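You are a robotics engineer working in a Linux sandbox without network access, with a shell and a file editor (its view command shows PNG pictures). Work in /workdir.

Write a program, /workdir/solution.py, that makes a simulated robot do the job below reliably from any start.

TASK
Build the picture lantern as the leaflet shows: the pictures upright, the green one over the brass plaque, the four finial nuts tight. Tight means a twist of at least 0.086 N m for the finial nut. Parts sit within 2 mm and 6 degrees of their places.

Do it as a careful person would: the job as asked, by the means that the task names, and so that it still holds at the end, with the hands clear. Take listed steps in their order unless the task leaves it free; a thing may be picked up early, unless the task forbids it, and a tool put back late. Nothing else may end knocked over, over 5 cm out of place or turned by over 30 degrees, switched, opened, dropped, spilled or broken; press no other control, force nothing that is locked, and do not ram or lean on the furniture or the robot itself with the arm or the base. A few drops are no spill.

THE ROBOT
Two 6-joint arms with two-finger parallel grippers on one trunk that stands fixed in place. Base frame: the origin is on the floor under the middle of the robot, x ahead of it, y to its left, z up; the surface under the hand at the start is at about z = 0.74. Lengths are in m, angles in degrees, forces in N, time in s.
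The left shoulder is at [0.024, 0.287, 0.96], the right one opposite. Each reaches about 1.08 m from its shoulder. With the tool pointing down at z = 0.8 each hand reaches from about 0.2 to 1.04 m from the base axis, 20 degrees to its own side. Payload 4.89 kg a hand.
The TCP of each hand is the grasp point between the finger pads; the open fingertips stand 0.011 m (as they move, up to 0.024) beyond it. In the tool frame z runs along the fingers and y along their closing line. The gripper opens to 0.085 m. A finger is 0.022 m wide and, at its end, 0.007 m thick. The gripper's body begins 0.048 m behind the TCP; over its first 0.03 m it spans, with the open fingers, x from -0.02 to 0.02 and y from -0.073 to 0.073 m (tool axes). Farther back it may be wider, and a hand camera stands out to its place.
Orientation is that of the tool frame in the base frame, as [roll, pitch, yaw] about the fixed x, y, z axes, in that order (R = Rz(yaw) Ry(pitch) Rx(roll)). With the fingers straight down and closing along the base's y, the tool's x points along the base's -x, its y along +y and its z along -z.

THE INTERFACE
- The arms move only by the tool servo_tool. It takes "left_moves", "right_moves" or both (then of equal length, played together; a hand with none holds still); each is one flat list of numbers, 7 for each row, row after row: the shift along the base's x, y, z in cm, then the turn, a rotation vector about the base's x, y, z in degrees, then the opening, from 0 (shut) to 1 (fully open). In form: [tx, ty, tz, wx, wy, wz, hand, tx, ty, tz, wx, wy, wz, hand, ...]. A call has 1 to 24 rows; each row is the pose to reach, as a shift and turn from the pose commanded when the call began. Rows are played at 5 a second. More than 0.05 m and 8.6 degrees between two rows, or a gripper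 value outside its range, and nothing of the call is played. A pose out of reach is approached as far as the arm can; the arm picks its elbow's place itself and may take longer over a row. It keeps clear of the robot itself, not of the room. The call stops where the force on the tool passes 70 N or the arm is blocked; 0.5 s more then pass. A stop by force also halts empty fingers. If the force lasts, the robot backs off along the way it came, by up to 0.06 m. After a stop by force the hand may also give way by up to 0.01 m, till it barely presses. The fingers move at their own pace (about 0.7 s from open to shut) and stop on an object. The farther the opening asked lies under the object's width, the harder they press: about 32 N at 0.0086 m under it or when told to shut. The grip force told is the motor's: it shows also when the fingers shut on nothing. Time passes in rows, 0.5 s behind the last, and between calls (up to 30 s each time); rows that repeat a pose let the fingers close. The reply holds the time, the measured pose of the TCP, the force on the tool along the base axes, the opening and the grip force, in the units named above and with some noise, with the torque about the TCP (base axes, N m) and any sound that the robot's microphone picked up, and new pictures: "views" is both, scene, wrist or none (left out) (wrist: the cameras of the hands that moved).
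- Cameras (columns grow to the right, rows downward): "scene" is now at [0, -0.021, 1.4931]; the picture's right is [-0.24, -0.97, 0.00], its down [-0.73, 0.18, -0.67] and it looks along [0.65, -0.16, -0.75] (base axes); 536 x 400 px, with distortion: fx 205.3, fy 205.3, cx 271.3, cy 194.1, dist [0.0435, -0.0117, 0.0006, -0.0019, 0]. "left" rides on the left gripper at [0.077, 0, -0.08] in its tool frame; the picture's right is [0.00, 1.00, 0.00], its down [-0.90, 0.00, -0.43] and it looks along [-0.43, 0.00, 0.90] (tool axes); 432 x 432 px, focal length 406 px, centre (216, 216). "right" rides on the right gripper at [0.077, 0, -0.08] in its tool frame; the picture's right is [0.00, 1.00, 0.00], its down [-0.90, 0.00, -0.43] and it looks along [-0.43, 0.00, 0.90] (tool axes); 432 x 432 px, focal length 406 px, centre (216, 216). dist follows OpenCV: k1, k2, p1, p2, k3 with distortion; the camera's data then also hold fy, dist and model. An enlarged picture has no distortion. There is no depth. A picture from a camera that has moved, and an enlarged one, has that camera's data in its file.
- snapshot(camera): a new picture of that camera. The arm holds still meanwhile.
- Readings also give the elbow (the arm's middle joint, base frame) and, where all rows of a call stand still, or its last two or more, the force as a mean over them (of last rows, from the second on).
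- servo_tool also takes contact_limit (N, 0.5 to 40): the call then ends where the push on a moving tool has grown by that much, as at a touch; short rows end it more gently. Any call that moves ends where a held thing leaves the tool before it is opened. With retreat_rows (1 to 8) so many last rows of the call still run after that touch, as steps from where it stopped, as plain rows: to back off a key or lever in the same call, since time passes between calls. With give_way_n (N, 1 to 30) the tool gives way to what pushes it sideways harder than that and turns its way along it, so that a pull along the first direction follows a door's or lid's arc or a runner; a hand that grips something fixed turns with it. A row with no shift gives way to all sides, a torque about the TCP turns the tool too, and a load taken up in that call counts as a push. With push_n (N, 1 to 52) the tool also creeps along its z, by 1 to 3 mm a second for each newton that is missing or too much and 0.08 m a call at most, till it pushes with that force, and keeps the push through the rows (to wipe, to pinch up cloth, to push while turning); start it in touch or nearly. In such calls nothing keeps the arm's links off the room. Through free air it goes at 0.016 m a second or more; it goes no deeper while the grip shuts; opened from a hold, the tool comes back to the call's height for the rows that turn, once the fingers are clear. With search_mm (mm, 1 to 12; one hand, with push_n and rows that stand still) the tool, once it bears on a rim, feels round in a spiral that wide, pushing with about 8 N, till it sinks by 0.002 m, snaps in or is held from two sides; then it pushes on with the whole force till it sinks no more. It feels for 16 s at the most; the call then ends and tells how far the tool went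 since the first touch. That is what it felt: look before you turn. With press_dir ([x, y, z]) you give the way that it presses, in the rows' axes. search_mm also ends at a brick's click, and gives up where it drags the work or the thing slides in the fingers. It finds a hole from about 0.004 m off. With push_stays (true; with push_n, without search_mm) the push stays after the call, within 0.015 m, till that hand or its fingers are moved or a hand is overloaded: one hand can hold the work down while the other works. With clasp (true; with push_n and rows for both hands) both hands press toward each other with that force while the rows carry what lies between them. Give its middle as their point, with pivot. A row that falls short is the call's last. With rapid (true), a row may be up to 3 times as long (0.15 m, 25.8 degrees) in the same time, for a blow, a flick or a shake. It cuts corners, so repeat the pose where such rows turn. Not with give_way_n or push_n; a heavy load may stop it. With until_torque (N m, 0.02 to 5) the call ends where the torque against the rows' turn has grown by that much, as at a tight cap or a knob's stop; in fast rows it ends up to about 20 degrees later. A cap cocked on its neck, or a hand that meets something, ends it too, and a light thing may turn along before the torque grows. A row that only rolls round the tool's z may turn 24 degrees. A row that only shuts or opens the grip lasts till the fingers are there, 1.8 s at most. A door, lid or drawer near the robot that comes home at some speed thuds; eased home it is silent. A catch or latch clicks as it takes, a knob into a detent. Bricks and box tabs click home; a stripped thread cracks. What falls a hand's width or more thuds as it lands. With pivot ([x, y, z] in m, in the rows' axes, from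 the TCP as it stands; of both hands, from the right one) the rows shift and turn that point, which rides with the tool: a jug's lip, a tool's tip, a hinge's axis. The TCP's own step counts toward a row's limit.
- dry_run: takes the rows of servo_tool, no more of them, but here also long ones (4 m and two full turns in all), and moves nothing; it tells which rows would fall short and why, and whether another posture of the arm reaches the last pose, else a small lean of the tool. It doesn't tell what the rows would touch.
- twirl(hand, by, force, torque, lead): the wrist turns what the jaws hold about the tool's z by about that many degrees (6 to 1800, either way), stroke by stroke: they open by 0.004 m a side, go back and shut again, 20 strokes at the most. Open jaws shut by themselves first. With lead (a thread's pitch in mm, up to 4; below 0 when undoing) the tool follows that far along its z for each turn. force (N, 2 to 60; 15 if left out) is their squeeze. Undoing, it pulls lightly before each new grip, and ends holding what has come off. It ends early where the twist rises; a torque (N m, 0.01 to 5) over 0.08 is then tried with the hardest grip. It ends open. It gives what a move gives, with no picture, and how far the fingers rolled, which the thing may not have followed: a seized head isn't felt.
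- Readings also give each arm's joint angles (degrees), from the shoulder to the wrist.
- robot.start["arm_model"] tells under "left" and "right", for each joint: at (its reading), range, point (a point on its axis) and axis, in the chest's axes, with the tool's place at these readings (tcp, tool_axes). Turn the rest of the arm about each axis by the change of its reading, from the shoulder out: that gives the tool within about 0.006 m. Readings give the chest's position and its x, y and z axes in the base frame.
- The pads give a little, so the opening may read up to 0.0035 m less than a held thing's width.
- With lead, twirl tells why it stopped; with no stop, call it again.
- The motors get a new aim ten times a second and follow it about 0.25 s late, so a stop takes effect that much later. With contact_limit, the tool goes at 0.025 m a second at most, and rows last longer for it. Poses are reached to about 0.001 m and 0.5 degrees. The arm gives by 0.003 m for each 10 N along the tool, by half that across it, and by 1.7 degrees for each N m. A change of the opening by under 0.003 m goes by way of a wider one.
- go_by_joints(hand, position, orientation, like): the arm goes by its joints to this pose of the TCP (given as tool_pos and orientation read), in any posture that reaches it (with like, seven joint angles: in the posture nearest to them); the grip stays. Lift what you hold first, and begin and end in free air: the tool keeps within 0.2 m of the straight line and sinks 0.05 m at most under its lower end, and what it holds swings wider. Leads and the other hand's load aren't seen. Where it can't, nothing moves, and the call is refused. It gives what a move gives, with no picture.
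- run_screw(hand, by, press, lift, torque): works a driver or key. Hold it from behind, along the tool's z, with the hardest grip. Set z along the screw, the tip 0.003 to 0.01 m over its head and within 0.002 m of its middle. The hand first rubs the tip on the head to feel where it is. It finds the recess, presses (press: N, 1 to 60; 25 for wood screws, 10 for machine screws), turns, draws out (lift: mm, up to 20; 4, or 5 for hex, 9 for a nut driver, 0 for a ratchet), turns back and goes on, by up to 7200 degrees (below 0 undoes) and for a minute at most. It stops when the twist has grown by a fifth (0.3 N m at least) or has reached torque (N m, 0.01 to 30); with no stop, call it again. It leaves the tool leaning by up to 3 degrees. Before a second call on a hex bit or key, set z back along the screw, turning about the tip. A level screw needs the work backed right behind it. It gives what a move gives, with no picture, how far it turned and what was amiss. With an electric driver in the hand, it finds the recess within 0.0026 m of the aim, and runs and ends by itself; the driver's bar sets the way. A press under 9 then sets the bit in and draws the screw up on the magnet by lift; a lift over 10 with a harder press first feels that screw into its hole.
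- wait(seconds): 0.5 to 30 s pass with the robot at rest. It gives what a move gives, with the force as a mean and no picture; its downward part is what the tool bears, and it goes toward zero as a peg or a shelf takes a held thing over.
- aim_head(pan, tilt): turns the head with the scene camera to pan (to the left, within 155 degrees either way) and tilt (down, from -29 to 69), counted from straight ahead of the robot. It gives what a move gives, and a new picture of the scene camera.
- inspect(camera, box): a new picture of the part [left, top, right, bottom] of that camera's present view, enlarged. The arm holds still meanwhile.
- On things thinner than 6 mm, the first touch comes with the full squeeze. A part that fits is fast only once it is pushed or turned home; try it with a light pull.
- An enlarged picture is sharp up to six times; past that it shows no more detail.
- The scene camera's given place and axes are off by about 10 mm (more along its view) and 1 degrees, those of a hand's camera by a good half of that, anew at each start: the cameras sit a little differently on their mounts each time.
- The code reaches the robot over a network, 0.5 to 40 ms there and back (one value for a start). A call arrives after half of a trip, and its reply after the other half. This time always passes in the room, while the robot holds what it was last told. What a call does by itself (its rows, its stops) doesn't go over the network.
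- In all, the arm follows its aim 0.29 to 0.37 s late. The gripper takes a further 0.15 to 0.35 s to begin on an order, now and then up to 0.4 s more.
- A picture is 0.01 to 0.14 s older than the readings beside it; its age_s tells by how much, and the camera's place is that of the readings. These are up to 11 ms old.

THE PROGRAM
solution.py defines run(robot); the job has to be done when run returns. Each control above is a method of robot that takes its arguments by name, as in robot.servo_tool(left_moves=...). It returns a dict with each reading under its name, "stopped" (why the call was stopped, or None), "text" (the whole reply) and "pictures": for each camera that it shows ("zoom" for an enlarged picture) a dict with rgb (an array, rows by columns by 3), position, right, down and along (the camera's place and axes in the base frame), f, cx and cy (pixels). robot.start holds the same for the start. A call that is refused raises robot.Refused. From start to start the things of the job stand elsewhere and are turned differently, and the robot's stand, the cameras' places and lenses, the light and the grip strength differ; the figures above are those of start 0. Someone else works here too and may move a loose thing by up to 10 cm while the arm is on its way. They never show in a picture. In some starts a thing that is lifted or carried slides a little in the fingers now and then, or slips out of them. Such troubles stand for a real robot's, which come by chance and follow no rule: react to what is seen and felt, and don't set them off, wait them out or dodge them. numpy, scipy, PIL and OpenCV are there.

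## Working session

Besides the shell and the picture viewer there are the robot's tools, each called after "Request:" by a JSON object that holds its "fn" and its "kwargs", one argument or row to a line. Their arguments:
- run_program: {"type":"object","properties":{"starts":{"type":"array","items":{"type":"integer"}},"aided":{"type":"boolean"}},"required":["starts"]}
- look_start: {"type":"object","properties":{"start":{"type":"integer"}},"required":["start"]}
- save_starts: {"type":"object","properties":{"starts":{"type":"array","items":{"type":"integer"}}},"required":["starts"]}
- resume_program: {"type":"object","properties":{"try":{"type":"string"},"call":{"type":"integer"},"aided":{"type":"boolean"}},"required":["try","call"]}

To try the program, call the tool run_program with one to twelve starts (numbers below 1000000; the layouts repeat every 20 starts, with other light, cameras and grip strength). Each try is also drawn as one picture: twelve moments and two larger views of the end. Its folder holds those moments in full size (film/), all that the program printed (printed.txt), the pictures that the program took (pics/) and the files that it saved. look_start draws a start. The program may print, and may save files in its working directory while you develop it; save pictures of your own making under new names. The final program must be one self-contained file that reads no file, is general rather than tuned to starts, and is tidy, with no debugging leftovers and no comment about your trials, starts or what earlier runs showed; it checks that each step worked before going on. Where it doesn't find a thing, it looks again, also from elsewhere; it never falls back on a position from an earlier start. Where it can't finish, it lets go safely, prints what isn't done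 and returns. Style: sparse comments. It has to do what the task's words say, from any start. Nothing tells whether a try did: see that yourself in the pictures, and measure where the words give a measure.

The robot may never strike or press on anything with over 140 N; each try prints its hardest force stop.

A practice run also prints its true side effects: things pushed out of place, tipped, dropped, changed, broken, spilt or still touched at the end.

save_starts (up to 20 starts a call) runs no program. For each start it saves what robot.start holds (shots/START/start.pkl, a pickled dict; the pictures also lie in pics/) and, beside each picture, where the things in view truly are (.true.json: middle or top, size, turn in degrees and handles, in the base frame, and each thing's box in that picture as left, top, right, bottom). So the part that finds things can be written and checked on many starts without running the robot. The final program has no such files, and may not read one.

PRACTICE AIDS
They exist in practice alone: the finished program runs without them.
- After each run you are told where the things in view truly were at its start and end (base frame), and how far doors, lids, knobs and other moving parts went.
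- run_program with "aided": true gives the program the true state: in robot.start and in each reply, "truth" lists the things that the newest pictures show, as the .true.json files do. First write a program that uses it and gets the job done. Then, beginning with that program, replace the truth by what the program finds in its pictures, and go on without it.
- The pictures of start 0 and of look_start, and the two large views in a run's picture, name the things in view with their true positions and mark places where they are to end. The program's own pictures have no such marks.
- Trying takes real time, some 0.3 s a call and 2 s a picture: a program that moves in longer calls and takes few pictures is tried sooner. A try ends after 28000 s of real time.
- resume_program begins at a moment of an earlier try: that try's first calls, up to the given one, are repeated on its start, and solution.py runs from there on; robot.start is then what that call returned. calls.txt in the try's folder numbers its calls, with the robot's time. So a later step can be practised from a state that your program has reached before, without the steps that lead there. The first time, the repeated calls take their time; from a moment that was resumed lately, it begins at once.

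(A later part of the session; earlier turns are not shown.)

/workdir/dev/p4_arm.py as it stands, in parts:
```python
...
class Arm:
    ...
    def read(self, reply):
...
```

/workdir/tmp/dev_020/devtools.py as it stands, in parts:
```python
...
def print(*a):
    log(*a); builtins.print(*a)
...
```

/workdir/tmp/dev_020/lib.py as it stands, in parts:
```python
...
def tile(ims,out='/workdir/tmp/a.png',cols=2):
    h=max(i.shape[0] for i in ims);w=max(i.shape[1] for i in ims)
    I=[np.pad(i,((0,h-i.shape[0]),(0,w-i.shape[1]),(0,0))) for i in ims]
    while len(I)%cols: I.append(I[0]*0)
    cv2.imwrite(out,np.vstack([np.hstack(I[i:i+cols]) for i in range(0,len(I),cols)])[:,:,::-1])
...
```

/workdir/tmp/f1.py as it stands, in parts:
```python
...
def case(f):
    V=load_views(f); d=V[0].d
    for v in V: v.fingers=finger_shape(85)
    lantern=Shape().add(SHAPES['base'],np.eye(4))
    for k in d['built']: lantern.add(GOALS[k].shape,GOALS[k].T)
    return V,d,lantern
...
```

```bash
cd /workdir && sed -n 400,800p dev/p5_job.py
```

```text
            for _ in range(3):
                if len(self.parts(goal)) < needed:
                    for part in survey.accept(goal.kind, goal.colour, [survey.fit_fallen(goal.kind, goal.colour)], 1, 0.25):
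                        self.examine(part)
            if self.parts(goal):
                return
        raise Trouble(f'no {goal} was found')

    # ------------------------------------------------------------ choosing how to carry a part

    def room(self, tool, width, obstacles, spread=14):
        lowest = apply(tool, np.vstack([finger_shape(width).corners, HAND_BODY.corners]))[:, 2].min()
        if abs(heading(tool)) > WRIST_RANGE or tilt_of(tool) < 122 or lowest < self.table:
            return 0
        return min(clearance(tool, width + spread, obstacles), clearance(tool, width + 2, obstacles) + 0.003, 8 * (lowest - self.table))

    def price(self, grasp, room, spare):
        """The cost of a grasp with that much room round the hand and reach to spare."""
        failures = sum(distance < 0.008 and angle < 10 for distance, angle in (gap(grasp, T) for T in self.tried))
        return max(0, 0.012 - room) * 500 + max(0, 0.025 - spare) * 300 + (180 - tilt_of(grasp)) / 10 + abs(heading(grasp)) / 200 + 2 * failures

    def plans(self, part, goal, places, holds):
        """The ways to take the part to one of the places."""
        kind = KINDS[part.kind]
        arms = [arm for arm in self.arms if not arm.load]
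        obstacles = self.obstacles(part)
        giver = [apply(T, shape.frame) for arm in self.arms if arm.load for shape, T in hand_of(arm, True)]
        source = standing(part.T[:3, 3], yaw_of(part.T)) if tilt_of(part.T) < 5 else part.T
        for yaw, (lean, higher) in product(range(0, 360, kind.period or 15), holds):
            hold = top_hold(part.kind, yaw, lean, higher)
            grasp = source @ hold
            room = self.room(grasp, kind.width, np.vstack(giver or [obstacles]))
            if room < 0.001:
                continue
            for place, spin in product(places, range(0, 360, kind.period or 90)):
                seat = place @ turn('z', spin - (0 if kind.period else yaw))
                home = self.base @ seat @ hold
                ends = [(source, hold), (self.base @ seat, hold)] + [(self.base @ seat, top_hold('nut', yaw))] * (part.kind == 'nut')
                high = [shift(z=max(0, self.cruising_height() - T[2, 3])) @ T @ tool for T, tool in ends]
                spares = [min(map(arm.spare_reach, high)) for arm in arms]
                snug = self.room(home, kind.width, obstacles, 10) if max(spares) > -0.005 else 0
                cost = max(0, 0.006 - snug) * 1000 + abs(heading(home)) / 100 + higher / 3
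                for arm, spare in zip(arms, spares):
                    if snug > 0.0005 and spare > -0.005:
                        across = max(0, arm.side * (self.base - part.T)[1, 3])
                        yield Plan(cost + self.price(grasp, room, spare) + 8 * across, arm, part, goal, hold, seat)

    def free_places(self, part):
        """Roomy places on the table that both hands reach, in the base's frame."""
        spots = np.array(list(product(np.arange(0.40, 0.63, 0.02), np.arange(-0.26, 0.27, 0.02))))
        merit = np.minimum(cdist(spots, self.obstacles(part)[:, :2]).min(1), 0.13) - 0.1 * cdist(spots, [part.T[:2, 3]])[:, 0]
        places = []
        for _ in range(3):
            places.append(spots[np.argmax(merit)])
            merit[cdist(spots, places[-1:])[:, 0] < 0.08] = -1
        return [inv(self.base) @ shift(x, y, self.table) for x, y in places]

    def choose(self, goals, parts):
        """The cheapest plan for the goal that is hardest to serve, or else for moving a part to where it can be taken."""
        kind = goals[0].kind
        plain = [(0, 0), (14, 0)] if kind in ('post', 'panel') else [(0, 0)]
        awkward = list(product((0, 14, -14, 28, -28), (0, 6) if kind in ('nut', 'light') else (0,)))
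        for holds in (plain, awkward):
            best = [cheapest(plan for part in parts for plan in self.plans(part, goal, [goal.T], holds)) for goal in goals]
            if any(best):
                return max(filter(None, best), key=lambda plan: plan.cost)
        if kind != 'panel':
            return cheapest(plan for part in parts for plan in self.plans(part, None, self.free_places(part), awkward))
        return None

    def side_plans(self, part):
        obstacles = self.obstacles(part)
        for (hold, cost), arm in product(side_holds(part.kind) if part.kind != 'roof' else [], self.arms):
            grasp = part.T @ hold
            room = self.room(grasp, width_in(part.kind, hold), obstacles)
            spare = min(arm.spare_reach(T) for T in (grasp, shift(z=self.cruising_height() + 0.06 - grasp[2, 3]) @ grasp))
            if room > 0.001 and spare > -0.005:
                yield Plan(cost + self.price(grasp, room, spare) - 2 * arm.side * grasp[1, 3], arm, part, None, hold, None)

    # ------------------------------------------------------------ fetching a part

    def spot(self, arm, part, slack):
        """The part's pose as the hand's own camera sees it."""
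        points = around(part.shape, part.T, slack * MM + 0.004)
        views, others = [arm.look(points)], self.surroundings(part) + [(self.lantern(), self.base)] + hand_of(arm)
        if arm.other.load:
            views, others = views + [arm.other.look(points)], others + hand_of(arm.other)
            free, frame = freedom(4, 4, 4, 3, 3, 3), pose(part.middle)
        elif tilt_of(part.T) > 5:
            free, frame = freedom(slack, slack, 0.2, 0.3, 0.3, slack), pose(part.middle)
        else:
            lean = {'panel': (2.5, 0), 'post': (1, 1)}.get(part.kind, (0, 0))
            free, frame = freedom(slack, slack, 0.2, *lean, slack * 0.6 * bool(KINDS[part.kind].period)), part.T
        fit = search(views, part.shape, part.T, free, others, frame)
        for view in views: keep('spot ' + part.kind, view, items=[(part.kind, fit.T)], others=others)  #dbg
        log('   spot', part, fmt(inv(part.T) @ fit.T), round(fit.score, 2), fit.count)
        if fit.score < 0.35:
            raise Lost(part)
        return fit.T

    def fetch(self, plan):
        """Takes the part up, or over from the other hand."""
        arm, part, giver = plan.arm, plan.part, plan.arm.other.load and plan.arm.other
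        width, grasp = width_in(part.kind, plan.hold) * MM, part.T @ plan.hold
        way = -grasp[:3, 2] if giver else unit(UP - grasp[2, 1] * grasp[:3, 1])
        extent = apply(inv(plan.hold), part.shape.corners) @ grasp[:3, :3].T @ way
        self.things = [thing for thing in self.things if thing is not part]
        self.tried.append(grasp)
        arm.opening = width + 0.014
        self.travel(arm, pose(max(0.07, 0.13 + extent.min(), extent.max() + 0.04) * way) @ grasp)
        part.T = self.spot(arm, part, 7)
        grasp = part.T @ plan.hold
        above = pose((extent.max() + 0.03) * way) @ grasp
        if not self.travel(arm, above, contact_limit=6):
            raise Lost(part)
        self.settle(arm, above, np.zeros(3), 0.0006)
        if not arm.play(path(arm.aim, grasp, 0.005, ease=False) + [grasp], contact_limit=6, give_way_n=8):
            raise Lost(part)
        if not giver:
            self.spot(arm, part, 1.5)
        origin = self.base @ self.free_places(part)[0] @ turn('z', -yaw_of(plan.hold @ DOWN)) if giver else part.T
        load = Load(part, inv(arm.tool) @ part.T, width, origin)
        if part.kind == 'nut' and not giver and part.T[2, 3] > self.table + EAVES * MM:
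            self.unscrew(arm)
        arm.grip(0)
        arm.load = load
        log('   gripped', arm.width, arm.force, fmt(inv(grasp) @ arm.tool))
        if arm.holds() and giver:
            self.let_go(giver, -giver.aim[:3, 2], 0.07)
        elif arm.holds():
            self.rise(arm, 0.03, way)
        if not arm.holds():
            raise Lost(part)

    def hold_out(self, goals):
        """Picks up a fallen part by its sides and holds it out; gives the other hand's plan for it."""
        plan = cheapest(plan for part in self.parts(goals[0]) for plan in self.side_plans(part))
        if plan is None:
            raise Lost(goals[0])
        arm, part = plan.arm, plan.part
        log('SIDE', part, arm.name, 'cost %.2f' % plan.cost, 'heading %.0f tilt %.0f' % (heading(part.T @ plan.hold), 180 - tilt_of(part.T @ plan.hold)), 'hold', fmt(plan.hold), 'call', self.robot.n)
        self.station(arm.other)
        self.fetch(plan)
        slant = pose(np.add(MEETING, self.table * UP)) @ turn('x', arm.side * (180 - tilt_of(plan.hold)) / 2) @ shift(z=-plan.hold[2, 3])
        self.travel(arm, max((slant @ turn('z', k) @ plan.hold for k in (0, 180)), key=tilt_of), 0.06)
        part.T = arm.tool @ arm.load.held
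        plan = arm.holds() and self.choose(goals, [part])
        if not plan:
            raise Lost(part)
        return plan

    def carry(self, arm, place):
        """Brings the load over that place, at cruising height; False if it has left the hand."""
        hover = shift(z=max(0, self.cruising_height() - place[2, 3])) @ place @ inv(arm.load.held)
        self.travel(arm, hover, max(0.024, arm.load.held[2, 3]))
        return arm.holds()

    def let_go(self, arm, way=UP, distance=0.03):
        arm.grip(max(arm.width, arm.load.width if arm.load else 0) + 0.01)
        arm.load = None
        self.rise(arm, distance, way)

    def set_down(self, arm, place):
        part, held = arm.load[:2]
        if self.carry(arm, place):
            floor = (place @ inv(held))[2, 3]
            if self.lower(arm, floor + 0.012, 0.004):
                self.lower(arm, floor - 0.008, 0.001)
            part.T = pose((*(arm.tool @ held)[:2, 3], place[2, 3]), place[:3, :3])
            self.things.append(part)
        self.let_go(arm)

    def empty_hands(self):
        for arm in sorted(self.arms, key=Arm.holds):
            if arm.holds():
                self.set_down(arm, arm.load.origin)
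            elif arm.load or arm.opening < FULL_OPENING:
                self.let_go(arm, -arm.aim[:3, 2], 0.05)

    # ------------------------------------------------------------ fitting a part

    def sight_lantern(self, arm, views, hiding):
        """The base's pose for the arm's own view; the other view is shifted to agree with it."""
        lantern = self.lantern()
        fits = []
        for view in views:
            others = hiding + hand_of(arm, view.arm is not arm)
            fit = search([view], lantern, self.base, freedom(4, 4, 0.5, 0.1, 0.1, 2), others)
            if fit.score < 0.6:
                wider = search([view], lantern, self.base, freedom(12, 12, 0.5, 0.1, 0.1, 10), others)
                fit = wider if wider.score > fit.score + 0.1 else fit
            built = [(goal.shape, fit.T @ goal.T) for goal in self.built]
            fine = refine([view], SHAPES['base'], fit.T, freedom(0.3, 0.3, 0.2, 0.03, 0.03, 0.3), others + built)
            fits.append(Fit(fine.T, fit.score, fit.count))
            log('   base by', view.arm.name, fmt(inv(self.base) @ fit.T), round(fit.score, 2), fit.count, 'fine', fmt(inv(fit.T) @ fine.T), round(fine.score, 2), fine.count)
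        own, other = (fit.score > 0.4 and fit.count > 60 for fit in fits)
        if not (own or other):
            return None
        base = fits[0 if own else 1].T
        if own and other:
            views[1].reported = base @ inv(fits[1].T) @ views[1].reported
        self.base = standing((*base[:2, 3], self.table), yaw_of(base))
        return base

    def sight(self, arm):
        """Measures with both hands' cameras how the load sits in the hand; gives the base's pose."""
        part, held = arm.load[:2]
        T = arm.tool @ held
        points = np.vstack([around(SHAPES['base'], self.base, 0.004), around(part.shape, T, 0.004)])
        views = [arm.look(points), arm.other.look(points)]
        T = views[0].tool @ held
        base = self.sight_lantern(arm, views, [(part.shape, T)])
        if base is None:
            return None
        others = [(self.lantern(), base)] + hand_of(arm)
        spin = 8 if part.kind == 'roof' else 1.5
        tilt = (0.1, 0.2) if part.kind == 'nut' else (1, 4)
        for free in (freedom(2.5, 0.7, 4, *tilt, spin), freedom(10, 0.7, 12, tilt[0], 18, spin)):
            fit = search(views, part.shape, T, free, others, frame=views[0].tool @ shift(z=0.012))
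            log('   held change', fmt(inv(T) @ fit.T), round(fit.score, 2), fit.count)
            if fit.score > 0.55:
                break
        for view in views: keep('sight ' + part.kind, view, items=[(part.kind, fit.T), ('base', base)], others=others)  #dbg
        if fit.score > 0.4:
            arm.load = arm.load._replace(held=inv(views[0].tool) @ fit.T)
        return base

    def follow_lantern(self, arm):
        """Finds the lantern again without emptying that hand."""
        self.travel(arm, shift(z=0.05) @ arm.aim)
        views = [arm.look(), arm.other.look()]
        hiding = hand_of(arm) + ([(arm.load.part.shape, arm.tool @ arm.load.held)] if arm.load else [])
        for stop in TOURS[0] + TOURS[1]:
            if self.find_lantern(Survey(views, self.table, self.surroundings() + hiding)):
                return
            if not arm.other.crowds(self.overlook(arm.other, *stop)):
                self.station(arm.other, stop)
                views.append(arm.other.look())
        raise Trouble('the base was not found again')

    def wiggle(self, arm):
        square = [(1, 0), (1, 1), (0, 1), (-1, 1), (-1, 0), (-1, -1), (0, -1), (1, -1), (1, 0), (0, 0), (0, 0)]
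        arm.play([shift(x * MM, y * MM) @ arm.aim for x, y in square], push_n=2, press_dir=[0, 0, -1])
        arm.aim = arm.tool

    def insert(self, arm, seat):
        """Lowers the load to its seat; gives how far above that it stays."""
        part, held = arm.load[:2]
        kind = KINDS[part.kind]
        home = seat @ inv(held)
        floor, lift = home[2, 3], self.table + kind.entry * MM - seat[2, 3]
        start = shift(z=lift + 0.005) @ home
        if arm.aim[2, 3] > start[2, 3] + 0.03 and not arm.go(shift(z=0.005) @ start, contact_limit=6):
            return arm.tool[2, 3] - floor
        self.settle(arm, start, held[:3, 3], kind.aim * MM, seat[:3, 1] if part.kind == 'panel' else None)
        for _ in range(4):
            for height, step in ((lift - 0.005, 0.001), (0.009, 0.003), (-0.006, 0.001)):
                if not self.lower(arm, floor + height, step):
                    break
            stuck = arm.tool[2, 3] - floor
            log('   touch', fmt(inv(seat) @ arm.tool @ held), arm.force)
            deep = NUT_RESTS if part.kind == 'nut' else 0.001
            if stuck < (-0.004 if part.kind == 'post' else deep) or not arm.holds():
                break
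            self.wiggle(arm)
            log('   wiggled', fmt(inv(seat) @ arm.tool @ held), arm.force)
            if not deep < arm.tool[2, 3] - floor < stuck - 0.0008:
                break
        return arm.tool[2, 3] - floor

    def fit_in(self, plan):
        """Brings the part to its seat and keeps hold of it; False if it has left the hand."""
        arm, kind = plan.arm, KINDS[plan.part.kind]
        least, most = (0.001, NUT_RESTS + 0.0005) if plan.part.kind == 'nut' else (-0.004, 0.003)
        for _ in range(6):
            if not self.carry(arm, self.base @ plan.seat):
                return False
            self.watch(arm.other, self.base @ plan.seat @ plan.hold)
            base = self.sight(arm)
            if base is None:
                self.follow_lantern(arm)
                continue
            seat = base @ plan.seat
            if not kind.period:
                seat = seat @ turn('z', yaw_of(arm.tool @ arm.load.held) - yaw_of(seat))
            high = self.insert(arm, seat)
            if not arm.holds() or least < high < most:
                return arm.holds()
            log('!! not seated', high)
            self.rise(arm, max(0.005, self.table + kind.entry * MM + 0.005 - (arm.tool @ arm.load.held)[2, 3]))
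        raise Lost(plan.part)

    def screw(self, arm):
        """Turns the nut in the hand until the twist is reached; False if it never is."""
        square = pointing((arm.tool @ arm.load.held)[:3, 3] + KINDS['nut'].grip * MM * UP, heading(arm.aim))
        distance, angle = gap(square, arm.tool)
        if distance > 0.004 or angle > 1.5:
            arm.grip(arm.width + 0.01)
            arm.go(square, step=0.005)
            self.settle(arm, square, np.zeros(3), 0.0004)
        for _ in range(5):
            arm.twirl(1800, NUT_TORQUE)
            if arm.stopped:
                break
        return 'torque asked' in (arm.stopped or '')

    def unscrew(self, arm):
        for _ in range(3):
            arm.twirl(-1800, 2 * NUT_TORQUE)
            if arm.width < KINDS['nut'].width * MM + 0.002:
                return
        raise Trouble('a nut is stuck on its rod')

    def check(self, arm, goal):
        """The part's pose in the frame of its seat, if it is seen near there."""
        error, start = None, heading(arm.aim)
        for more in (0, 40, -40):
            self.face(arm, apply(self.base, (0, 0, 0.09)), 0.3, start + more, 15)
            self.watch(arm.other, arm.aim)
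            points = np.vstack([around(SHAPES['base'], self.base, 0.004), around(goal.shape, self.base @ goal.T, 0.01)])
            views = [arm.look(points), arm.other.look(points)]
            base = self.sight_lantern(arm, views, [(goal.shape, self.base @ goal.T)])
            if base is None:
                self.follow_lantern(arm)
                continue
            others = [(self.lantern(), base)] + hand_of(arm)
            fit = search(views, goal.shape, base @ goal.T @ shift(z=0.002), freedom(1.5, 1.5, 4, 1, 1, 2), others)
            for view in views: keep('check ' + goal.kind, view, items=[(goal.kind, fit.T)], others=others)  #dbg
            log('   placed', fmt(inv(base @ goal.T) @ fit.T), round(fit.score, 2), fit.count)
            if fit.score > 0.53:
                error = inv(base @ goal.T) @ fit.T
                if np.linalg.norm(error[:3, 3]) < SEATED:
                    break
        return error

    def carry_out(self, goals):
        """One attempt at one of these goals."""
        plan = self.choose(goals, self.parts(goals[0])) or self.hold_out(goals)
        arm, part, goal = plan.arm, plan.part, plan.goal
        log('PLAN', part, 'RELAY' * (goal is None), arm.name, 'cost %.2f' % plan.cost, 'headings %.0f %.0f' % (heading(part.T @ plan.hold), heading(self.base @ plan.seat @ plan.hold)), 'lean %.0f' % (180 - tilt_of(plan.hold)), 'call', self.robot.n, self.robot.last['time_s'])
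        if not arm.other.load:
            self.watch(arm.other, self.base @ plan.seat @ plan.hold)
        self.fetch(plan)
        if goal is None:
            return self.set_down(arm, self.base @ plan.seat)
        fitted = self.fit_in(plan)
        fast = part.kind != 'nut' or (fitted and self.screw(arm))
        self.let_go(arm)
        error = self.check(arm, goal) if np.linalg.norm((arm.tool - self.base @ plan.seat)[:2, 3]) < 0.04 else None
        if error is None:
            raise Lost(part)
        if fast and np.linalg.norm(error[:3, 3]) < SEATED:
            self.built.append(goal)
            self.tried.clear()
        else:
            log('!! sits badly')
            self.things.append(Thing(part.kind, part.colour, self.base @ goal.T @ error))

    def build(self):
        self.get_ready()
        save(self, 'ready')  #dbg
        for step in STEPS:
            for _ in range(3 * len(step) + 6):
                goals = [goal for goal in step if goal not in self.built]
                if not goals:
                    break
                try:
                    self.carry_out(goals)
                    save(self, 'built%d' % len(self.built))  #dbg
                except Lost as lost:
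                    log('!! LOST', lost, 'call', self.robot.n); report_truth(self)
                    self.empty_hands()
                    self.look_for(goals[0])
                    save(self, 'lost%d' % self.robot.n)  #dbg
            if any(goal not in self.built for goal in step):
                raise Trouble(f'the {step[0]} could not be put in its place')


def run(robot):
    robot = Spy(robot)  #dbg
    job = Job(robot)
    resume(job)  #dbg
    try:
        job.build()
    except (Trouble, robot.Refused) as trouble:
        print(f'Stopped: {trouble}.')
        job.empty_hands()
    job.withdraw()
    report_truth(job)  #dbg
    if job.wanted():
        print('Not done:', ', '.join(map(str, job.wanted())))
```

```bash
cd /workdir && cat dev/devtools.py dev/build.py dev/lib.py dev/e_drop.py; cat tmp/g2.py tmp/f1.py; cat tmp/reg.py; ls tmp/cases; ls runs
```

```text
import pickle, base64, builtins, time, re
np.set_printoptions(precision=3, suppress=True, linewidth=200)
_log = open('log.txt', 'w')
def log(*a):
    builtins.print(*a, file=_log, flush=True)
def print(*a):
    log(*a); builtins.print(*a)
class Spy:
    """Counts calls and keeps the truth."""
    def __init__(self, robot, n=0):
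        self._r = robot; self.start = robot.start; self.Refused = robot.Refused; self.n = n; self.last = robot.start
        self.truth = robot.start.get('truth'); self.verbose = False
    def __getattr__(self, name):
        f = getattr(self._r, name)
        def g(**k):
            self.n += 1
            try: r = f(**k)
            except self.Refused as e:
                log('!! REFUSED', self.n, name, e); raise
            if 'time_s' in r: self.last = r
            if r.get('truth'): self.truth = r['truth']
            extra = r.get('text', '').split('head pan')[-1].split('\n')[1:]
            extra = [e for e in extra if e.strip() and 'joints allow' not in e and 'truth' not in e[:8]]
            if extra and name not in ('inspect', 'snapshot'): log('   [%d] %s: %s' % (self.n, name, ' | '.join(extra).replace('the force on the tool changed by as much as was asked; the commanded pose now lies on the row\'s line, as far along as the tool got', 'touch')[:600]))
            return r
        return g
TRUE = {'lantern base':'base','battery tea light':'light','diffuser tube':'tube','corner post':'post','lantern roof':'roof','finial nut':'nut','peg board':'board','panel rack':'rack','summer panel':'yellow panel','winter panel':'blue panel','spring panel':'green panel','autumn panel':'orange panel'}
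def true_pose(t):
    T = standing((t['centre'][0], t['centre'][1], t['foot_top_z'][0]), t['yaw'])
    return T @ shift(y=0.001) if t['name'] == 'lantern base' else T
_views = open('views.pkl', 'wb')
def keep(tag, view, **k):
    k['others'] = [(o.solids, T) for o, T in k.get('others', ())]
    pickle.dump(dict(tag=tag, rgb=view.rgb.astype(np.uint8), f=view.f, centre=view.centre, reported=view.reported, mount=view.mount, tool=view.tool, arm=view.arm.name, width=view.arm.width, n=view.arm.robot.n, **k), _views); _views.flush()
def fmt(T):
    return '%s mm %s deg' % (np.round(T[:3, 3] * 1000, 2), np.round(Rotation.from_matrix(T[:3, :3]).as_euler('xyz', degrees=True), 2))
def report_stock(job):
    log('STOCK', len(job.things), 'base', fmt(job.base), '; '.join('%s %.2f %s%s' % (t, getattr(t, 'score', 0), np.round(t.T[:2, 3], 3), ' tilt %.0f' % tilt_of(t.T) if tilt_of(t.T) > 5 else '') for t in job.things))
def report_truth(job):
    if job.robot.start.get('truth') is None: return
    job.robot.snapshot(camera='scene')
    log('TRUTH', '; '.join('%s %s y%.0f t%.0f' % (TRUE.get(t['name'], t['name']), t['centre'], t['yaw'], t['tilt']) for t in job.robot.truth))
GOALS = [g for step in STEPS for g in step]
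def save(job, tag):
    pickle.dump(dict(n=job.robot.n, base=job.base, table=job.table, mounts=[a.mount for a in job.arms], openings=[a.opening for a in job.arms],
                     built=[GOALS.index(g) for g in job.built], things=[(t.kind, t.colour, t.T, getattr(t, 'score', 0)) for t in job.things]), open('state_%s.pkl' % tag, 'wb'))
    log('== saved', tag, 'at call', job.robot.n, 'time', job.robot.last['time_s'])
def resume(job):
    if STATE is None: return
    s = pickle.loads(base64.b64decode(STATE))
    job.robot.n, job.base, job.table, job.built = s['n'], s['base'], s['table'], [GOALS[i] for i in s['built']]
    for a, m, o in zip(job.arms, s['mounts'], s['openings']): a.mount, a.opening = m, o
    job.things = []
    for kind, colour, T, score in s['things']: job.things.append(Thing(kind, colour, T)); job.things[-1].score = score
    job.get_ready = lambda: None
import sys,glob,base64,re
# usage: build.py final | build.py dev [experiment.py] [state.pkl]
src=''.join(open(f).read() for f in sorted(glob.glob('/workdir/dev/p[0-9]_*.py')))
if sys.argv[1]=='final':
    src=''.join(l for l in src.splitlines(True) if '#dbg' not in l and not re.match(r'\s*(log|keep)\(',l))
else:
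    src+=open('/workdir/dev/devtools.py').read()
    state=[a for a in sys.argv[2:] if a.endswith('.pkl')]
    src+='\nSTATE=%r\n'%(base64.b64encode(open(state[0],'rb').read()) if state else None)
    for a in sys.argv[2:]:
        if a.endswith('.py'): src+=open(a).read()
compile(src,'solution.py','exec')
open('/workdir/solution.py','w').write(src)
print(len(src.splitlines()),'lines')
import glob,pickle,sys,time
for _f in sorted(glob.glob('/workdir/dev/p[0-9]_*.py')): exec(compile(open(_f).read(),_f,'exec'))
np.set_printoptions(precision=3,suppress=True,linewidth=170)
def overlay(view,items,scale=2,reach=0,others=()):
    im=cv2.resize(view.rgb.astype(np.uint8),None,fx=scale,fy=scale,interpolation=cv2.INTER_CUBIC)
    for sh,T in items:
        P,px,n=visible_edges(view,sh,T,others)
        for p in px: cv2.circle(im,tuple(np.round(((p+0.5)*scale-0.5)*16).astype(int)),12,(0,255,0),-1,cv2.LINE_AA,4)
    return im
def tile(ims,out='/workdir/tmp/a.png',cols=2):
    h=max(i.shape[0] for i in ims);w=max(i.shape[1] for i in ims)
    I=[np.pad(i,((0,h-i.shape[0]),(0,w-i.shape[1]),(0,0))) for i in ims]
    while len(I)%cols: I.append(I[0]*0)
    cv2.imwrite(out,np.vstack([np.hstack(I[i:i+cols]) for i in range(0,len(I),cols)])[:,:,::-1])
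def load_views(path):
    out=[]
    f=open(path,'rb'); D=[]
    while True:
        try: d=pickle.load(f)
        except EOFError: break
        D+=d if isinstance(d,list) else [d]
    for d in D:
        v=View(dict(rgb=d['rgb'],f=d['f'],cx=d['centre'][0]+.5,cy=d['centre'][1]+.5,right=d['reported'][:3,0],down=d['reported'][:3,1],along=d['reported'][:3,2],position=d['reported'][:3,3]),d['mount'])
        v.tool=d['tool']; v.d=d; v.tag=d['tag']; out.append(v)
        v.others=[]
        for so,T in d.get('others',()):
            sh=Shape(); sh.solids=so; v.others.append((sh,T))
        v.items=[(SHAPES[k],T) for k,T in d.get('items',())]
    return out
def fmt(T):
    return '%s mm %s deg' % (np.round(T[:3, 3] * 1000, 2), np.round(Rotation.from_matrix(T[:3, :3]).as_euler('xyz', degrees=True), 2))

def show(V,cols=4,scale=1,marks=True):
    ims=[]
    for v in V:
        im=overlay(v,v.items if marks else [],scale,others=v.others); cv2.putText(im,v.tag,(5,15),0,0.5,(255,255,0),1); ims.append(im)
    tile(ims,cols=cols)
def last(): return sorted(glob.glob('/workdir/runs/*'))[-1]


def run(robot):
    robot = Spy(robot)
    job = Job(robot)
    rng = np.random.default_rng(int(abs(robot.start['left_tool_pos'][0] * 1e4)))
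    job.get_ready()
    save(job, 'ready')
    first = [0, 0, 2, 2, 6, 6, 10][rng.integers(7)]
    log('first', first)
    down = []
    for k, goal in enumerate(GOALS):
        if goal.kind == 'nut' and k > 12 and first < 10: break
        if first < 6 and k in (5, 9): continue
        for attempt in range(3):
            plan = job.choose([goal])
            if plan is None or plan.goal is None:
                log('!! no plan', goal); break
            try:
                log('PLAN', plan.part, plan.arm.name)
                if k < first:
                    job.carry_out(plan); break
                arm, part = plan.arm, plan.part
                held = job.fetch(plan)
                mode = rng.choice(list('AAABC' if first < 10 else 'ABCC'))
                over = shift(z=job.cruising_height() - (job.base @ plan.seat)[2, 3]) @ job.base @ plan.seat @ inv(held)
                up = shift(z=over[2, 3] - arm.aim[2, 3]) @ arm.aim
                f = rng.uniform(0.1, 1)
                where = between(arm.aim, up, [f])[0] if mode == 'A' else between(up, over, [f if mode == 'B' else 1])[0]
                where = shift(*rng.normal(size=2) * 0.002) @ where
                job.travel(arm, where, KINDS[part.kind].grip * MM if mode != 'A' else -1)
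                arm.grip(arm.width + 0.008)
                robot.wait(seconds=1.5)
                log('DROP', part, mode, round(f, 2), 'from', np.round((arm.tool @ held)[:3, 3], 3))
                arm.go(shift(z=0.06) @ arm.aim)
                known = [(t.kind, t.colour, t.T) for t in job.things]
                truth = {}
                def note():
                    for t in robot.truth: truth[(t['name'], tuple(np.round(t['centre'], 2)))] = t
                job.withdraw()
                views = []
                for a in job.arms:
                    for stop in TOURS[0]:
                        job.station(a, stop); views.append(a.look()); note()
                    job.station(a)
                robot.snapshot(camera='scene'); note()
                mine = [t for t in truth.values() if TRUE.get(t['name']) == str(part)
                        and not any(str(o) == str(part) and np.linalg.norm(o.T[:2, 3] - t['centre'][:2]) < 0.006 for o in job.things)
                        and not any(str(g) == str(part) and np.linalg.norm((job.base @ g.T)[:2, 3] - t['centre'][:2]) < 0.004 for g in job.built)
                        and not any(n == t['name'] and np.linalg.norm(np.subtract(c, t['centre'])) < 0.003 for n, c in down)]
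                info = dict(case=k, part=(part.kind, part.colour), mode=mode, known=known, base=job.base, built=[GOALS.index(g) for g in job.built], table=job.table, truth=list(truth.values()), mine=mine, down=list(down))
                for v in views: keep('tour', v, **info)
                log('   LANDED', [(t['centre'], t['yaw'], t['tilt']) for t in mine])
                if mine:
                    c = np.array(mine[0]['centre']); down.append((mine[0]['name'], c))
                    a = job.arms[int(c[1] < 0)]
                    if c[2] > 0.7:
                        for yaw, lean in ((-55, 15), (0, -15), (55, 15)):
                            job.face(a, c, 0.3, yaw, lean)
                            keep('close', a.look(c + 0.075 * np.vstack([np.eye(3), -np.eye(3)])), **info)
                        job.station(a)
                break
            except Lost as lost:
                log('!! LOST', lost)
                job.let_go(plan.arm, plan.part)
                try: job.look_for(goal)
                except Trouble as t: log('!! trouble', t); break
    job.withdraw()
import sys
__name__='x'
exec(open('/workdir/tmp/f1.py').read())
def log(*a):
    if 'examine' in a[0] or 'upright' in a[0]: print(*a)
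def keep(*a,**k): pass
class R: start=pickle.load(open('shots/0/start.pkl','rb'))
for f in sorted(glob.glob('tmp/cases/*.pkl')):
    V,d,lantern=case(f); kind,colour=d['part']
    if kind not in sys.argv[1:] or not d['mine'] or (d['mine'][0]['tilt']<5 and 'up' not in sys.argv): continue
    m=d['mine'][0]; job=Job(R); job.base,job.table,job.built=d['base'],d['table'],[GOALS[k] for k in d['built']]
    job.things=[Thing(k,c,T) for k,c,T in d['known'] if not (k==kind and k!='panel' and 0)]
    for a in job.arms: a.side_room=0.8
    W=[v for v in V if v.tag=='close']; job.face=lambda *a:None
    for a in job.arms: a.look=lambda *a,it=iter(W): next(it)
    h=SHAPES[kind].corners[:,2].max()/2
    guess=pose(np.array(m['centre'])+[0.002,-0.001,0])@turn('z',m['yaw']+3)@(turn('x',160) if m['tilt']>5 else np.eye(4))@shift(z=-h)
    if m['tilt']<=5: guess[2,3]=m['foot_top_z'][0]
    print(f[-10:-4],'truth',m['centre'],m['tilt'],end=' '); n=len(job.things); job.examine(Thing(kind,colour,guess))
    if len(job.things)==n: print('   NOT FOUND'); continue
    part=job.things[-1]; goals=[g for g in job.wanted() if str(g)==str(part)][:1]
    t0=time.time(); p=job.choose(goals,[part]); msg='      -> err %.1f tilt %.0f '%(1000*np.linalg.norm(part.middle-m['centre']),tilt_of(part.T))
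    def say(p): return '%s%s cost %.1f heading %.0f tilt %.0f hold %.0f'%('RELAY '*(p.goal is None and p.seat is not None),p.arm.name,p.cost,heading(part.T@p.hold),180-tilt_of(part.T@p.hold),180-tilt_of(p.hold))
    if p: print(msg,'direct',say(p)); continue
    p=cheapest(job.side_plans(part))
    if not p: print(msg,'NO PLAN'); continue
    msg+='side '+say(p)+' z%.0f'%(1000*apply(p.hold,(0,0,.02))[2]); arm=p.arm
    slant = pose(np.add(MEETING, job.table * UP)) @ turn('x', arm.side * (180 - tilt_of(p.hold)) / 2) @ shift(z=-p.hold[2, 3])
    arm.tool=arm.aim=max((slant @ turn('z', k) @ p.hold for k in (0, 180)), key=tilt_of); arm.width=width_in(kind,p.hold)*MM
    arm.load=Load(part,inv(p.hold),arm.width,part.T); job.things.remove(part); part.T=arm.tool@arm.load.held
    q=job.choose(goals,[part]); print(msg,'| meet heading %.0f |'%heading(arm.tool),say(q) if q else 'NO TAKER','%.0fs'%(time.time()-t0),flush=True)
exec(open('/workdir/dev/lib.py').read())
N={'lantern base':'base','battery tea light':'light','diffuser tube':'tube','corner post':'post','lantern roof':'roof','finial nut':'nut','peg board':'board','panel rack':'rack','summer panel':'yellow panel','winter panel':'blue panel','spring panel':'green panel','autumn panel':'orange panel'}
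GOALS=[g for st in STEPS for g in st]
def centre(t): return apply(t.T,(0,0,t.shape.corners[:,2].max()/2))
def case(f):
    V=load_views(f); d=V[0].d
    for v in V: v.fingers=finger_shape(85)
    lantern=Shape().add(SHAPES['base'],np.eye(4))
    for k in d['built']: lantern.add(GOALS[k].shape,GOALS[k].T)
    return V,d,lantern
if __name__=='__main__':
  for f in sorted(glob.glob('tmp/cases/*.pkl')):
    V,d,lantern=case(f); kind,colour=d['part']
    if kind not in sys.argv[1:] or not d['mine'] or d['mine'][0]['tilt']<5: continue
    m=d['mine'][0]; out=[]
    n=2+sum(N[nm]==kind for nm,c in d["down"])
    for tag in ('tour','close'):
        t0=time.time()
        S=Survey([v for v in V if v.tag==tag],d['table'],[(SHAPES[k],T) for k,c,T in d['known'] if k not in HOLDERS]+[(lantern,d['base'])])
        if tag=='tour': S.keep_to_table()
        S.taken+=[(SHAPES[k],T) for k,c,T in d['known'] if k in HOLDERS]
        F=S.find_fallen(kind,colour,n,0.15)
        F.sort(key=lambda t:np.linalg.norm(centre(t)-m['centre']))
        out.append('%s %s %.0fs'%(tag,['%.2f e%.1f t%.0f'%(t.score,1000*np.linalg.norm(centre(t)-m['centre']),tilt_of(t.T)) for t in F[:1]],time.time()-t0))
    print(f[-10:-4],colour,kind,'tilt',m['tilt'],*out,flush=True)
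exec(open('/workdir/dev/lib.py').read())
import re,resource
def log(*a): pass
def report_stock(j): pass
class R: start=pickle.load(open('shots/0/start.pkl','rb'))
N={'lantern base':'base','battery tea light':'light','diffuser tube':'tube','corner post':'post','lantern roof':'roof','finial nut':'nut','peg board':'board','panel rack':'rack','summer panel':'yellow panel','winter panel':'blue panel','spring panel':'green panel','autumn panel':'orange panel'}
L=[]
for line in open('tmp/layouts.txt'):
    if line.startswith('=='): L.append([]); continue
    m=re.match(r'\s+(.*?) \[(.*?)\] \[.*?\] (\S+)',line); L[-1].append((N.get(m[1],m[1]),np.array(eval(m[2]))[:2]))
M=pickle.load(open('tmp/survey_mounts.pkl','rb'))
def mounts(r,s):
    if r.startswith('017'): return M[s][0]
    out={}
    for line in open('runs/%s/log.txt'%r):
        m=re.match(r'mount (\w+) \[(.*?)\] mm \[(.*?)\]',line)
        if m: out[m[1]]=pose(np.array(m[2].split(),float)/1000,Rotation.from_euler('xyz',np.array(m[3].split(),float),degrees=True).as_matrix())
    return [out['left'],out['right']]
for r in sys.argv[1:]:
    r,_,span=r.partition(':'); s=int(r.split('start')[1]); job=Job(R); W=[v for v in load_views('runs/%s/views.pkl'%r) if r.startswith('017') or v.tag=='survey']
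    W=W[slice(*map(int,span.split('-')))] if span else W[:8]
    for a,m in zip(job.arms,mounts(r,s)): a.mount=m
    for i,v in enumerate(W): v.arm=job.arms[i//4 if r.startswith('017') else v.d['arm']=='right']; v.fingers=finger_shape(85)
    t0=time.time(); job.take_stock(W); line=[]
    for t in job.things:
        e=min([np.linalg.norm(t.T[:2,3]-p)*1000 for n,p in L[s%20] if n==str(t)]+[999])
        if 2.5<e<999 or t.score<0.5: line.append('%s %.2f(%.0f)'%(t,t.score,e))
    print(r,len(job.things),'%.0fs'%(time.time()-t0),[round(a.side_room,2) for a in job.arms],' '.join(line),flush=True)
print('peak MB',resource.getrusage(0).ru_maxrss/1024)
123_00.pkl
123_01.pkl
123_02.pkl
123_03.pkl
123_04.pkl
123_06.pkl
123_07.pkl
123_08.pkl
123_10.pkl
123_11.pkl
123_12.pkl
125_00.pkl
125_01.pkl
125_02.pkl
125_03.pkl
125_04.pkl
125_06.pkl
125_07.pkl
125_08.pkl
125_10.pkl
125_11.pkl
125_12.pkl
126_00.pkl
126_01.pkl
126_02.pkl
126_03.pkl
126_04.pkl
126_06.pkl
126_07.pkl
126_10.pkl
126_11.pkl
126_12.pkl
127_06.pkl
127_07.pkl
127_08.pkl
127_09.pkl
127_10.pkl
127_11.pkl
127_12.pkl
128_00.pkl
128_01.pkl
128_02.pkl
128_03.pkl
128_04.pkl
128_06.pkl
128_07.pkl
128_08.pkl
128_10.pkl
128_11.pkl
128_12.pkl
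129_00.pkl
129_01.pkl
129_02.pkl
129_03.pkl
129_04.pkl
129_06.pkl
129_07.pkl
129_08.pkl
129_10.pkl
129_11.pkl
129_12.pkl
130_10.pkl
130_11.pkl
130_12.pkl
130_13.pkl
130_14.pkl
131_10.pkl
131_11.pkl
131_12.pkl
131_13.pkl
131_14.pkl
002_start1
003_start0
004_start0
005_start9
006_start9
007_start9
008_start9
009_start9
010_start9
011_start9
012_start9
013_start9
014_start9
015_start9
016_start9
017_start100
017_start101
017_start102
017_start103
017_start104
017_start105
017_start106
017_start107
017_start108
017_start109
018_start102
018_start103
018_start104
018_start109
019_start104
020_start110
020_start111
020_start112
020_start113
020_start114
020_start115
020_start116
020_start117
020_start118
020_start119
020_start121
020_start124
021_start123
021_start125
021_start126
021_start127
021_start128
021_start129
021_start130
021_start131
```

```bash
cd /workdir && (timeout 570 python3 tmp/reg.py 017_start10{0,1,2,3,4,5,6,7,8,9} > tmp/reg_a.txt 2>&1 &) ; timeout 570 python3 tmp/reg.py 020_start11{0,1,2,3,4,5,6,7,8,9} 020_start121 020_start124 020_start116:8-26 > tmp/reg_b.txt 2>&1; sleep 5; cat tmp/reg_a.txt tmp/reg_b.txt
```

```text
017_start100 18 9s [np.float32(0.73), np.float32(0.76)] nut 0.61(219)
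017_start101 18 9s [np.float32(0.73), np.float32(0.76)] 
017_start102 18 8s [np.float32(0.77), np.float32(0.72)] orange panel 0.70(3)
017_start103 18 9s [np.float32(0.76), np.float32(0.77)] blue panel 0.58(5)
017_start104 18 9s [np.float32(0.76), np.float32(0.67)] 
017_start105 18 9s [np.float32(0.76), np.float32(0.77)] green panel 0.76(4)
017_start106 18 8s [np.float32(0.77), np.float32(0.77)] green panel 0.67(3) orange panel 0.75(3) nut 0.49(1)
017_start107 18 10s [np.float32(0.76), 0.63] yellow panel 0.77(5) orange panel 0.72(3)
017_start108 18 8s [np.float32(0.76), np.float32(0.77)] nut 0.76(85)
020_start110 18 9s [np.float32(0.78), np.float32(0.77)] 
020_start111 18 10s [np.float32(0.76), np.float32(0.77)] yellow panel 0.64(6) blue panel 0.60(3)
020_start112 18 10s [np.float32(0.78), np.float32(0.72)] orange panel 0.80(3)
020_start113 18 10s [np.float32(0.77), 0.63] yellow panel 0.73(5)
020_start114 18 9s [np.float32(0.77), np.float32(0.67)] 
020_start115 18 10s [np.float32(0.78), 0.63] green panel 0.71(3) orange panel 0.75(3)
020_start116 17 9s [np.float32(0.77), 0.63] leaflet 0.48(999) yellow panel 0.78(3) blue panel 0.61(3) light 0.48(1) nut 0.59(142)
020_start117 18 10s [np.float32(0.76), np.float32(0.72)] orange panel 0.76(3) green panel 0.73(3) nut 0.69(255) nut 0.64(269)
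Traceback (most recent call last):
  File "/workdir/tmp/reg.py", line 22, in <module>
    for a,m in zip(job.arms,mounts(r,s)): a.mount=m
                            ~~~~~~^^^^^
  File "/workdir/tmp/reg.py", line 18, in mounts
    return [out['left'],out['right']]
                        ~~~^^^^^^^^^
KeyError: 'right'
```

```bash
cd /workdir && cat tmp/reg_a.txt; for k in 0 8 16 17; do awk -v k=$k '/^==/{n++} n==k+1' tmp/layouts.txt | grep -c nut; done; awk '/^==/{n++} n==17' tmp/layouts.txt; head -c 600 runs/020_start118/log.txt;  cat runs/020_start116/log.txt | grep -E "STOCK|!!" | cut -c1-700
```

```text
017_start100 18 9s [np.float32(0.73), np.float32(0.76)] nut 0.61(219)
017_start101 18 9s [np.float32(0.73), np.float32(0.76)] 
017_start102 18 8s [np.float32(0.77), np.float32(0.72)] orange panel 0.70(3)
017_start103 18 9s [np.float32(0.76), np.float32(0.77)] blue panel 0.58(5)
017_start104 18 9s [np.float32(0.76), np.float32(0.67)] 
017_start105 18 9s [np.float32(0.76), np.float32(0.77)] green panel 0.76(4)
017_start106 18 8s [np.float32(0.77), np.float32(0.77)] green panel 0.67(3) orange panel 0.75(3) nut 0.49(1)
017_start107 18 10s [np.float32(0.76), 0.63] yellow panel 0.77(5) orange panel 0.72(3)
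017_start108 18 8s [np.float32(0.76), np.float32(0.77)] nut 0.76(85)
017_start109 18 5s [np.float32(0.77), np.float32(0.67)] rack 0.46(999) blue panel 0.65(3) green panel 0.68(4) orange panel 0.69(3)
peak MB 347.5
3
3
3
2
== 16 [0.5459, 0.4768, 1.0801] [0.5496, -0.1109, 1.0617] [9.9, 53.5]
    lantern base [0.602, 0.118, 0.799] [0.112, 0.114, 0.119] -112.0 0 [0.74, 0.859]
    battery tea light [0.383, -0.006, 0.758] [0.038, 0.038, 0.036] -136.0 0 [0.74, 0.776]
    diffuser tube [0.348, 0.102, 0.77] [0.046, 0.046, 0.06] -82.0 0 [0.74, 0.8]
    corner post [0.663, -0.07, 0.792] [0.018, 0.018, 0.088] -92.0 0 [0.748, 0.836]
    corner post [0.661, -0.115, 0.792] [0.018, 0.018, 0.088] -92.0 0 [0.748, 0.836]
    corner post [0.66, -0.16, 0.792] [0.018, 0.018, 0.088] -92.0 0 [0.748, 0.836]
    corner post [0.658, -0.205, 0.792] [0.018, 0.018, 0.088] -92.0 0 [0.748, 0.836]
    spring panel [0.606, 0.353, 0.786] [0.069, 0.004, 0.083] -5.0 2 [0.745, 0.828]
    summer panel [0.616, 0.457, 0.786] [0.069, 0.004, 0.083] -5.0 2 [0.745, 0.828]
    autumn panel [0.602, 0.301, 0.786] [0.069, 0.004, 0.083] -5.0 2 [0.745, 0.828]
    winter panel [0.611, 0.408, 0.786] [0.069, 0.004, 0.083] -5.0 2 [0.745, 0.828]
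    lantern roof [0.474, -0.171, 0.76] [0.108, 0.108, 0.04] 139.0 0 [0.74, 0.78]
    finial nut [0.509, 0.324, 0.752] [0.018, 0.018, 0.025] 109.0 0 [0.74, 0.765]
    finial nut [0.71, 0.33, 0.752] [0.018, 0.018, 0.025] -165.0 0 [0.74, 0.765]
    finial nut [0.577, 0.519, 0.752] [0.018, 0.018, 0.025] 67.0 0 [0.74, 0.765]
    peg board [0.661, -0.138, 0.755] [0.18, 0.05, 0.03] -92.0 0 [0.74, 0.77]
find lantern [0.73, 0.4, 0.2, 0.18]
calib left 0 0.9 666
calib left -45 0.91 668
calib left -85 0.89 657
calib left -40 0.88 571
calib left 40 0.87 554
calib left 95 0.9 649
calib left 50 0.89 685
mount left [6.58 4.55 9.62] mm [ 0.3   0.42 -0.46] deg base [601.7  -48.08 739.79] mm [   0.03   -0.01 -170.96] deg 0.85
calib right 0 0.88 675
calib right -45 0.86 690
calib right -85 0.88 705
calib right -40 0.83 567
calib right 40 0.85 580
STOCK 17 base [603.33 117.92 740.09] mm [   0.      0.   -112.44] deg leaflet 0.76 [0.922 0.143]; roof 0.77 [ 0.474 -0.172]; rack 0.70 [0.609 0.38 ]; yellow panel 0.77 [0.617 0.46 ]; blue panel 0.61 [0.611 0.405]; green panel 0.72 [0.608 0.355]; orange panel 0.67 [0.603 0.302]; board 0.75 [ 0.661 -0.138]; post 0.66 [ 0.659 -0.206]; post 0.69 [ 0.66  -0.161]; post 0.72 [ 0.662 -0.116]; post 0.68 [ 0.663 -0.071]; light 0.48 [ 0.383 -0.006]; nut 0.69 [0.578 0.519]; nut 0.68 [0.71 0.33]; nut 0.62 [0.51  0.324]; nut 0.61 [0.614 0.225]
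!! LOST tube call 74
STOCK 16 base [603.45 118.05 740.09] mm [   0.      0.   -112.45] deg leaflet 0.76 [0.922 0.143]; roof 0.78 [ 0.474 -0.171]; rack 0.70 [0.609 0.38 ]; yellow panel 0.76 [0.617 0.46 ]; blue panel 0.60 [0.611 0.406]; green panel 0.70 [0.607 0.355]; orange panel 0.69 [0.602 0.302]; board 0.74 [ 0.661 -0.138]; post 0.63 [ 0.659 -0.206]; post 0.66 [ 0.66  -0.161]; post 0.69 [ 0.662 -0.116]; post 0.68 [ 0.663 -0.071]; nut 0.70 [0.578 0.519]; nut 0.66 [0.71 0.33]; nut 0.64 [0.51  0.324]; nut 0.61 [0.614 0.225]
STOCK 16 base [603.33 117.83 740.09] mm [   0.      0.   -112.46] deg leaflet 0.61 [0.923 0.142]; roof 0.75 [ 0.474 -0.172]; rack 0.58 [0.609 0.38 ]; orange panel 0.69 [0.602 0.302]; green panel 0.69 [0.607 0.354]; blue panel 0.61 [0.611 0.405]; yellow panel 0.77 [0.616 0.459]; board 0.73 [ 0.661 -0.138]; post 0.70 [ 0.663 -0.071]; post 0.69 [ 0.662 -0.116]; post 0.69 [ 0.66  -0.161]; post 0.64 [ 0.659 -0.206]; nut 0.71 [0.578 0.519]; nut 0.70 [0.71 0.33]; nut 0.67 [0.51  0.324]; nut 0.62 [0.614 0.225]
```

```bash
cd /workdir && timeout 570 python3 tmp/reg.py 020_start119 020_start121 020_start124 020_start116:8-26
```

```text
020_start119 18 6s [np.float32(0.76), np.float32(0.77)] rack 0.42(999) yellow panel 0.47(1)
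020_start121 17 5s [np.float32(0.72), np.float32(0.75)] 
020_start124 18 5s [np.float32(0.78), np.float32(0.67)] leaflet 0.47(999) orange panel 0.68(4)
020_start116 17 13s [np.float32(0.85), 0.63] leaflet 0.25(999) blue panel 0.62(3) nut 0.67(142)
peak MB 519.88671875
```

```bash
cd /workdir && timeout 570 python3 tmp/g2.py panel 2>&1 | cut -c1-260
```

```text
123_06 truth [0.689, -0.014, 0.762] 90    examine blue panel tilt 160 [ 0.691 -0.015  0.762] 1.0 -> 0.1 [765.49  38.2  738.3 ] mm [-26.11  -8.39  91.32] deg
   NOT FOUND
123_07 truth [0.654, 0.113, 0.766] 90    examine orange panel tilt 160 [0.656 0.112 0.766] 1.0 -> 0.67 [654.77  83.1  743.48] mm [-91.2   -0.15 -11.06] deg
      -> err 27.2 tilt 91  NO PLAN
123_08 truth [0.663, 0.226, 0.766] 90    examine yellow panel tilt 160 [0.665 0.225 0.766] 1.0 -> 0.87 [673.33 263.7  738.3 ] mm [88.54  3.84 -2.76] deg
      -> err 28.2 tilt 89  NO PLAN
125_07 truth [0.818, 0.116, 0.793] 42    examine orange panel tilt 160 [0.82  0.115 0.793] 1.0 -> 0.74 [813.16  89.61 761.55] mm [ 42.04  -0.11 169.  ] deg
      -> err 1.2 tilt 42  NO PLAN
125_08 truth [0.824, 0.18, 0.783] 23    examine yellow panel tilt 160 [0.826 0.179 0.783] 1.0 -> 0.57 [821.21 164.35 745.01] mm [ 22.67  -0.06 169.15] deg
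      -> err 0.4 tilt 23  direct left cost 2.4 heading -11 tilt 23 hold 0
126_06 truth [0.721, 0.281, 0.793] 42    examine blue panel tilt 160 [0.723 0.28  0.793] 1.0 -> 0.51 [717.59 254.26 760.62] mm [ 41.65   1.25 170.79] deg
      -> err 1.5 tilt 42 side left cost 7.2 heading 81 tilt 18 hold 60 z19 | meet heading -90 | right cost 6.3 heading -0 tilt 30 hold 0 0s
127_07 truth [0.647, 0.178, 0.78] 17    examine orange panel tilt 160 [0.649 0.177 0.78 ] 1.0 -> 0.68 [654.59 185.4  740.31] mm [-16.24   0.97 140.84] deg
      -> err 1.2 tilt 16  NO PLAN
127_08 truth [0.661, 0.429, 0.793] 42    examine yellow panel tilt 160 [0.663 0.428 0.793] 1.0 -> 0.83 [660.72 456.4  761.69] mm [42.32  0.    0.21] deg
      -> err 0.8 tilt 42 side left cost 3.1 heading -90 tilt 33 hold 75 z43 | meet heading -90 | right cost 6.8 heading 0 tilt 38 hold 0 0s
127_09 truth [0.663, 0.372, 0.795] 34    examine green panel tilt 160 [0.665 0.371 0.795] 1.0 -> 0.75 [663.26 349.65 760.19] mm [  32.94    0.03 -179.58] deg
      -> err 0.2 tilt 33  direct left cost 7.1 heading 0 tilt 33 hold 0
128_06 truth [0.582, 0.296, 0.797] 18    examine blue panel tilt 160 [0.584 0.295 0.797] 1.0 -> 0.79 [581.07 283.05 757.88] mm [ 18.43  -0.03 176.52] deg
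      -> err 0.3 tilt 18  direct left cost 7.6 heading -3 tilt 18 hold 0
128_07 truth [0.562, 0.116, 0.754] 78    examine orange panel tilt 160 [0.564 0.115 0.754] 1.0 -> 0.88 [565.35 156.17 745.14] mm [-77.72  -0.13 175.01] deg
      -> err 0.3 tilt 78 side left cost 2.2 heading -95 tilt 3 hold 75 z19 | meet heading -90 | right cost 4.1 heading -0 tilt 38 hold 0 0s
129_06 truth [0.326, 0.126, 0.742] 90    examine blue panel tilt 160 [0.328 0.125 0.742] 1.0 -> 0.72 [288.3  108.4  741.01] mm [-89.44   0.16 -64.74] deg
      -> err 0.6 tilt 89  NO PLAN
129_07 truth [0.595, 0.111, 0.752] 75    examine orange panel tilt 160 [0.597 0.11  0.752] 1.0 -> 0.78 [599.36 150.95 739.95] mm [74.17 -0.02 -5.59] deg
      -> err 0.9 tilt 74 side left cost 4.0 heading -96 tilt 16 hold 90 z46 | meet heading -90 | right cost 4.8 heading -0 tilt 45 hold 0 0s
```

```bash
cd /workdir && cat > tmp/v1.py <<'E'
import sys
__name__='x'
exec(open('/workdir/tmp/f1.py').read())
ims=[]
for c in sys.argv[1:]:
    V,d,l=case('tmp/cases/%s.pkl'%c); print(c,d['mine'])
    ims+=[v.rgb.astype(np.uint8) for v in V if v.tag=='close']
tile(ims,cols=3)
E
python3 tmp/v1.py 123_07 123_08 129_06
```

```text
123_07 [{'name': 'autumn panel', 'centre': [0.654, 0.113, 0.766], 'size': [0.069, 0.004, 0.083], 'yaw': -11.0, 'tilt': 90, 'foot_top_z': [0.764, 0.768]}]
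123_08 [{'name': 'summer panel', 'centre': [0.663, 0.226, 0.766], 'size': [0.069, 0.004, 0.083], 'yaw': -2.0, 'tilt': 90, 'foot_top_z': [0.764, 0.768]}]
129_06 [{'name': 'winter panel', 'centre': [0.326, 0.126, 0.742], 'size': [0.069, 0.004, 0.083], 'yaw': -65.0, 'tilt': 90, 'foot_top_z': [0.74, 0.744]}]
```

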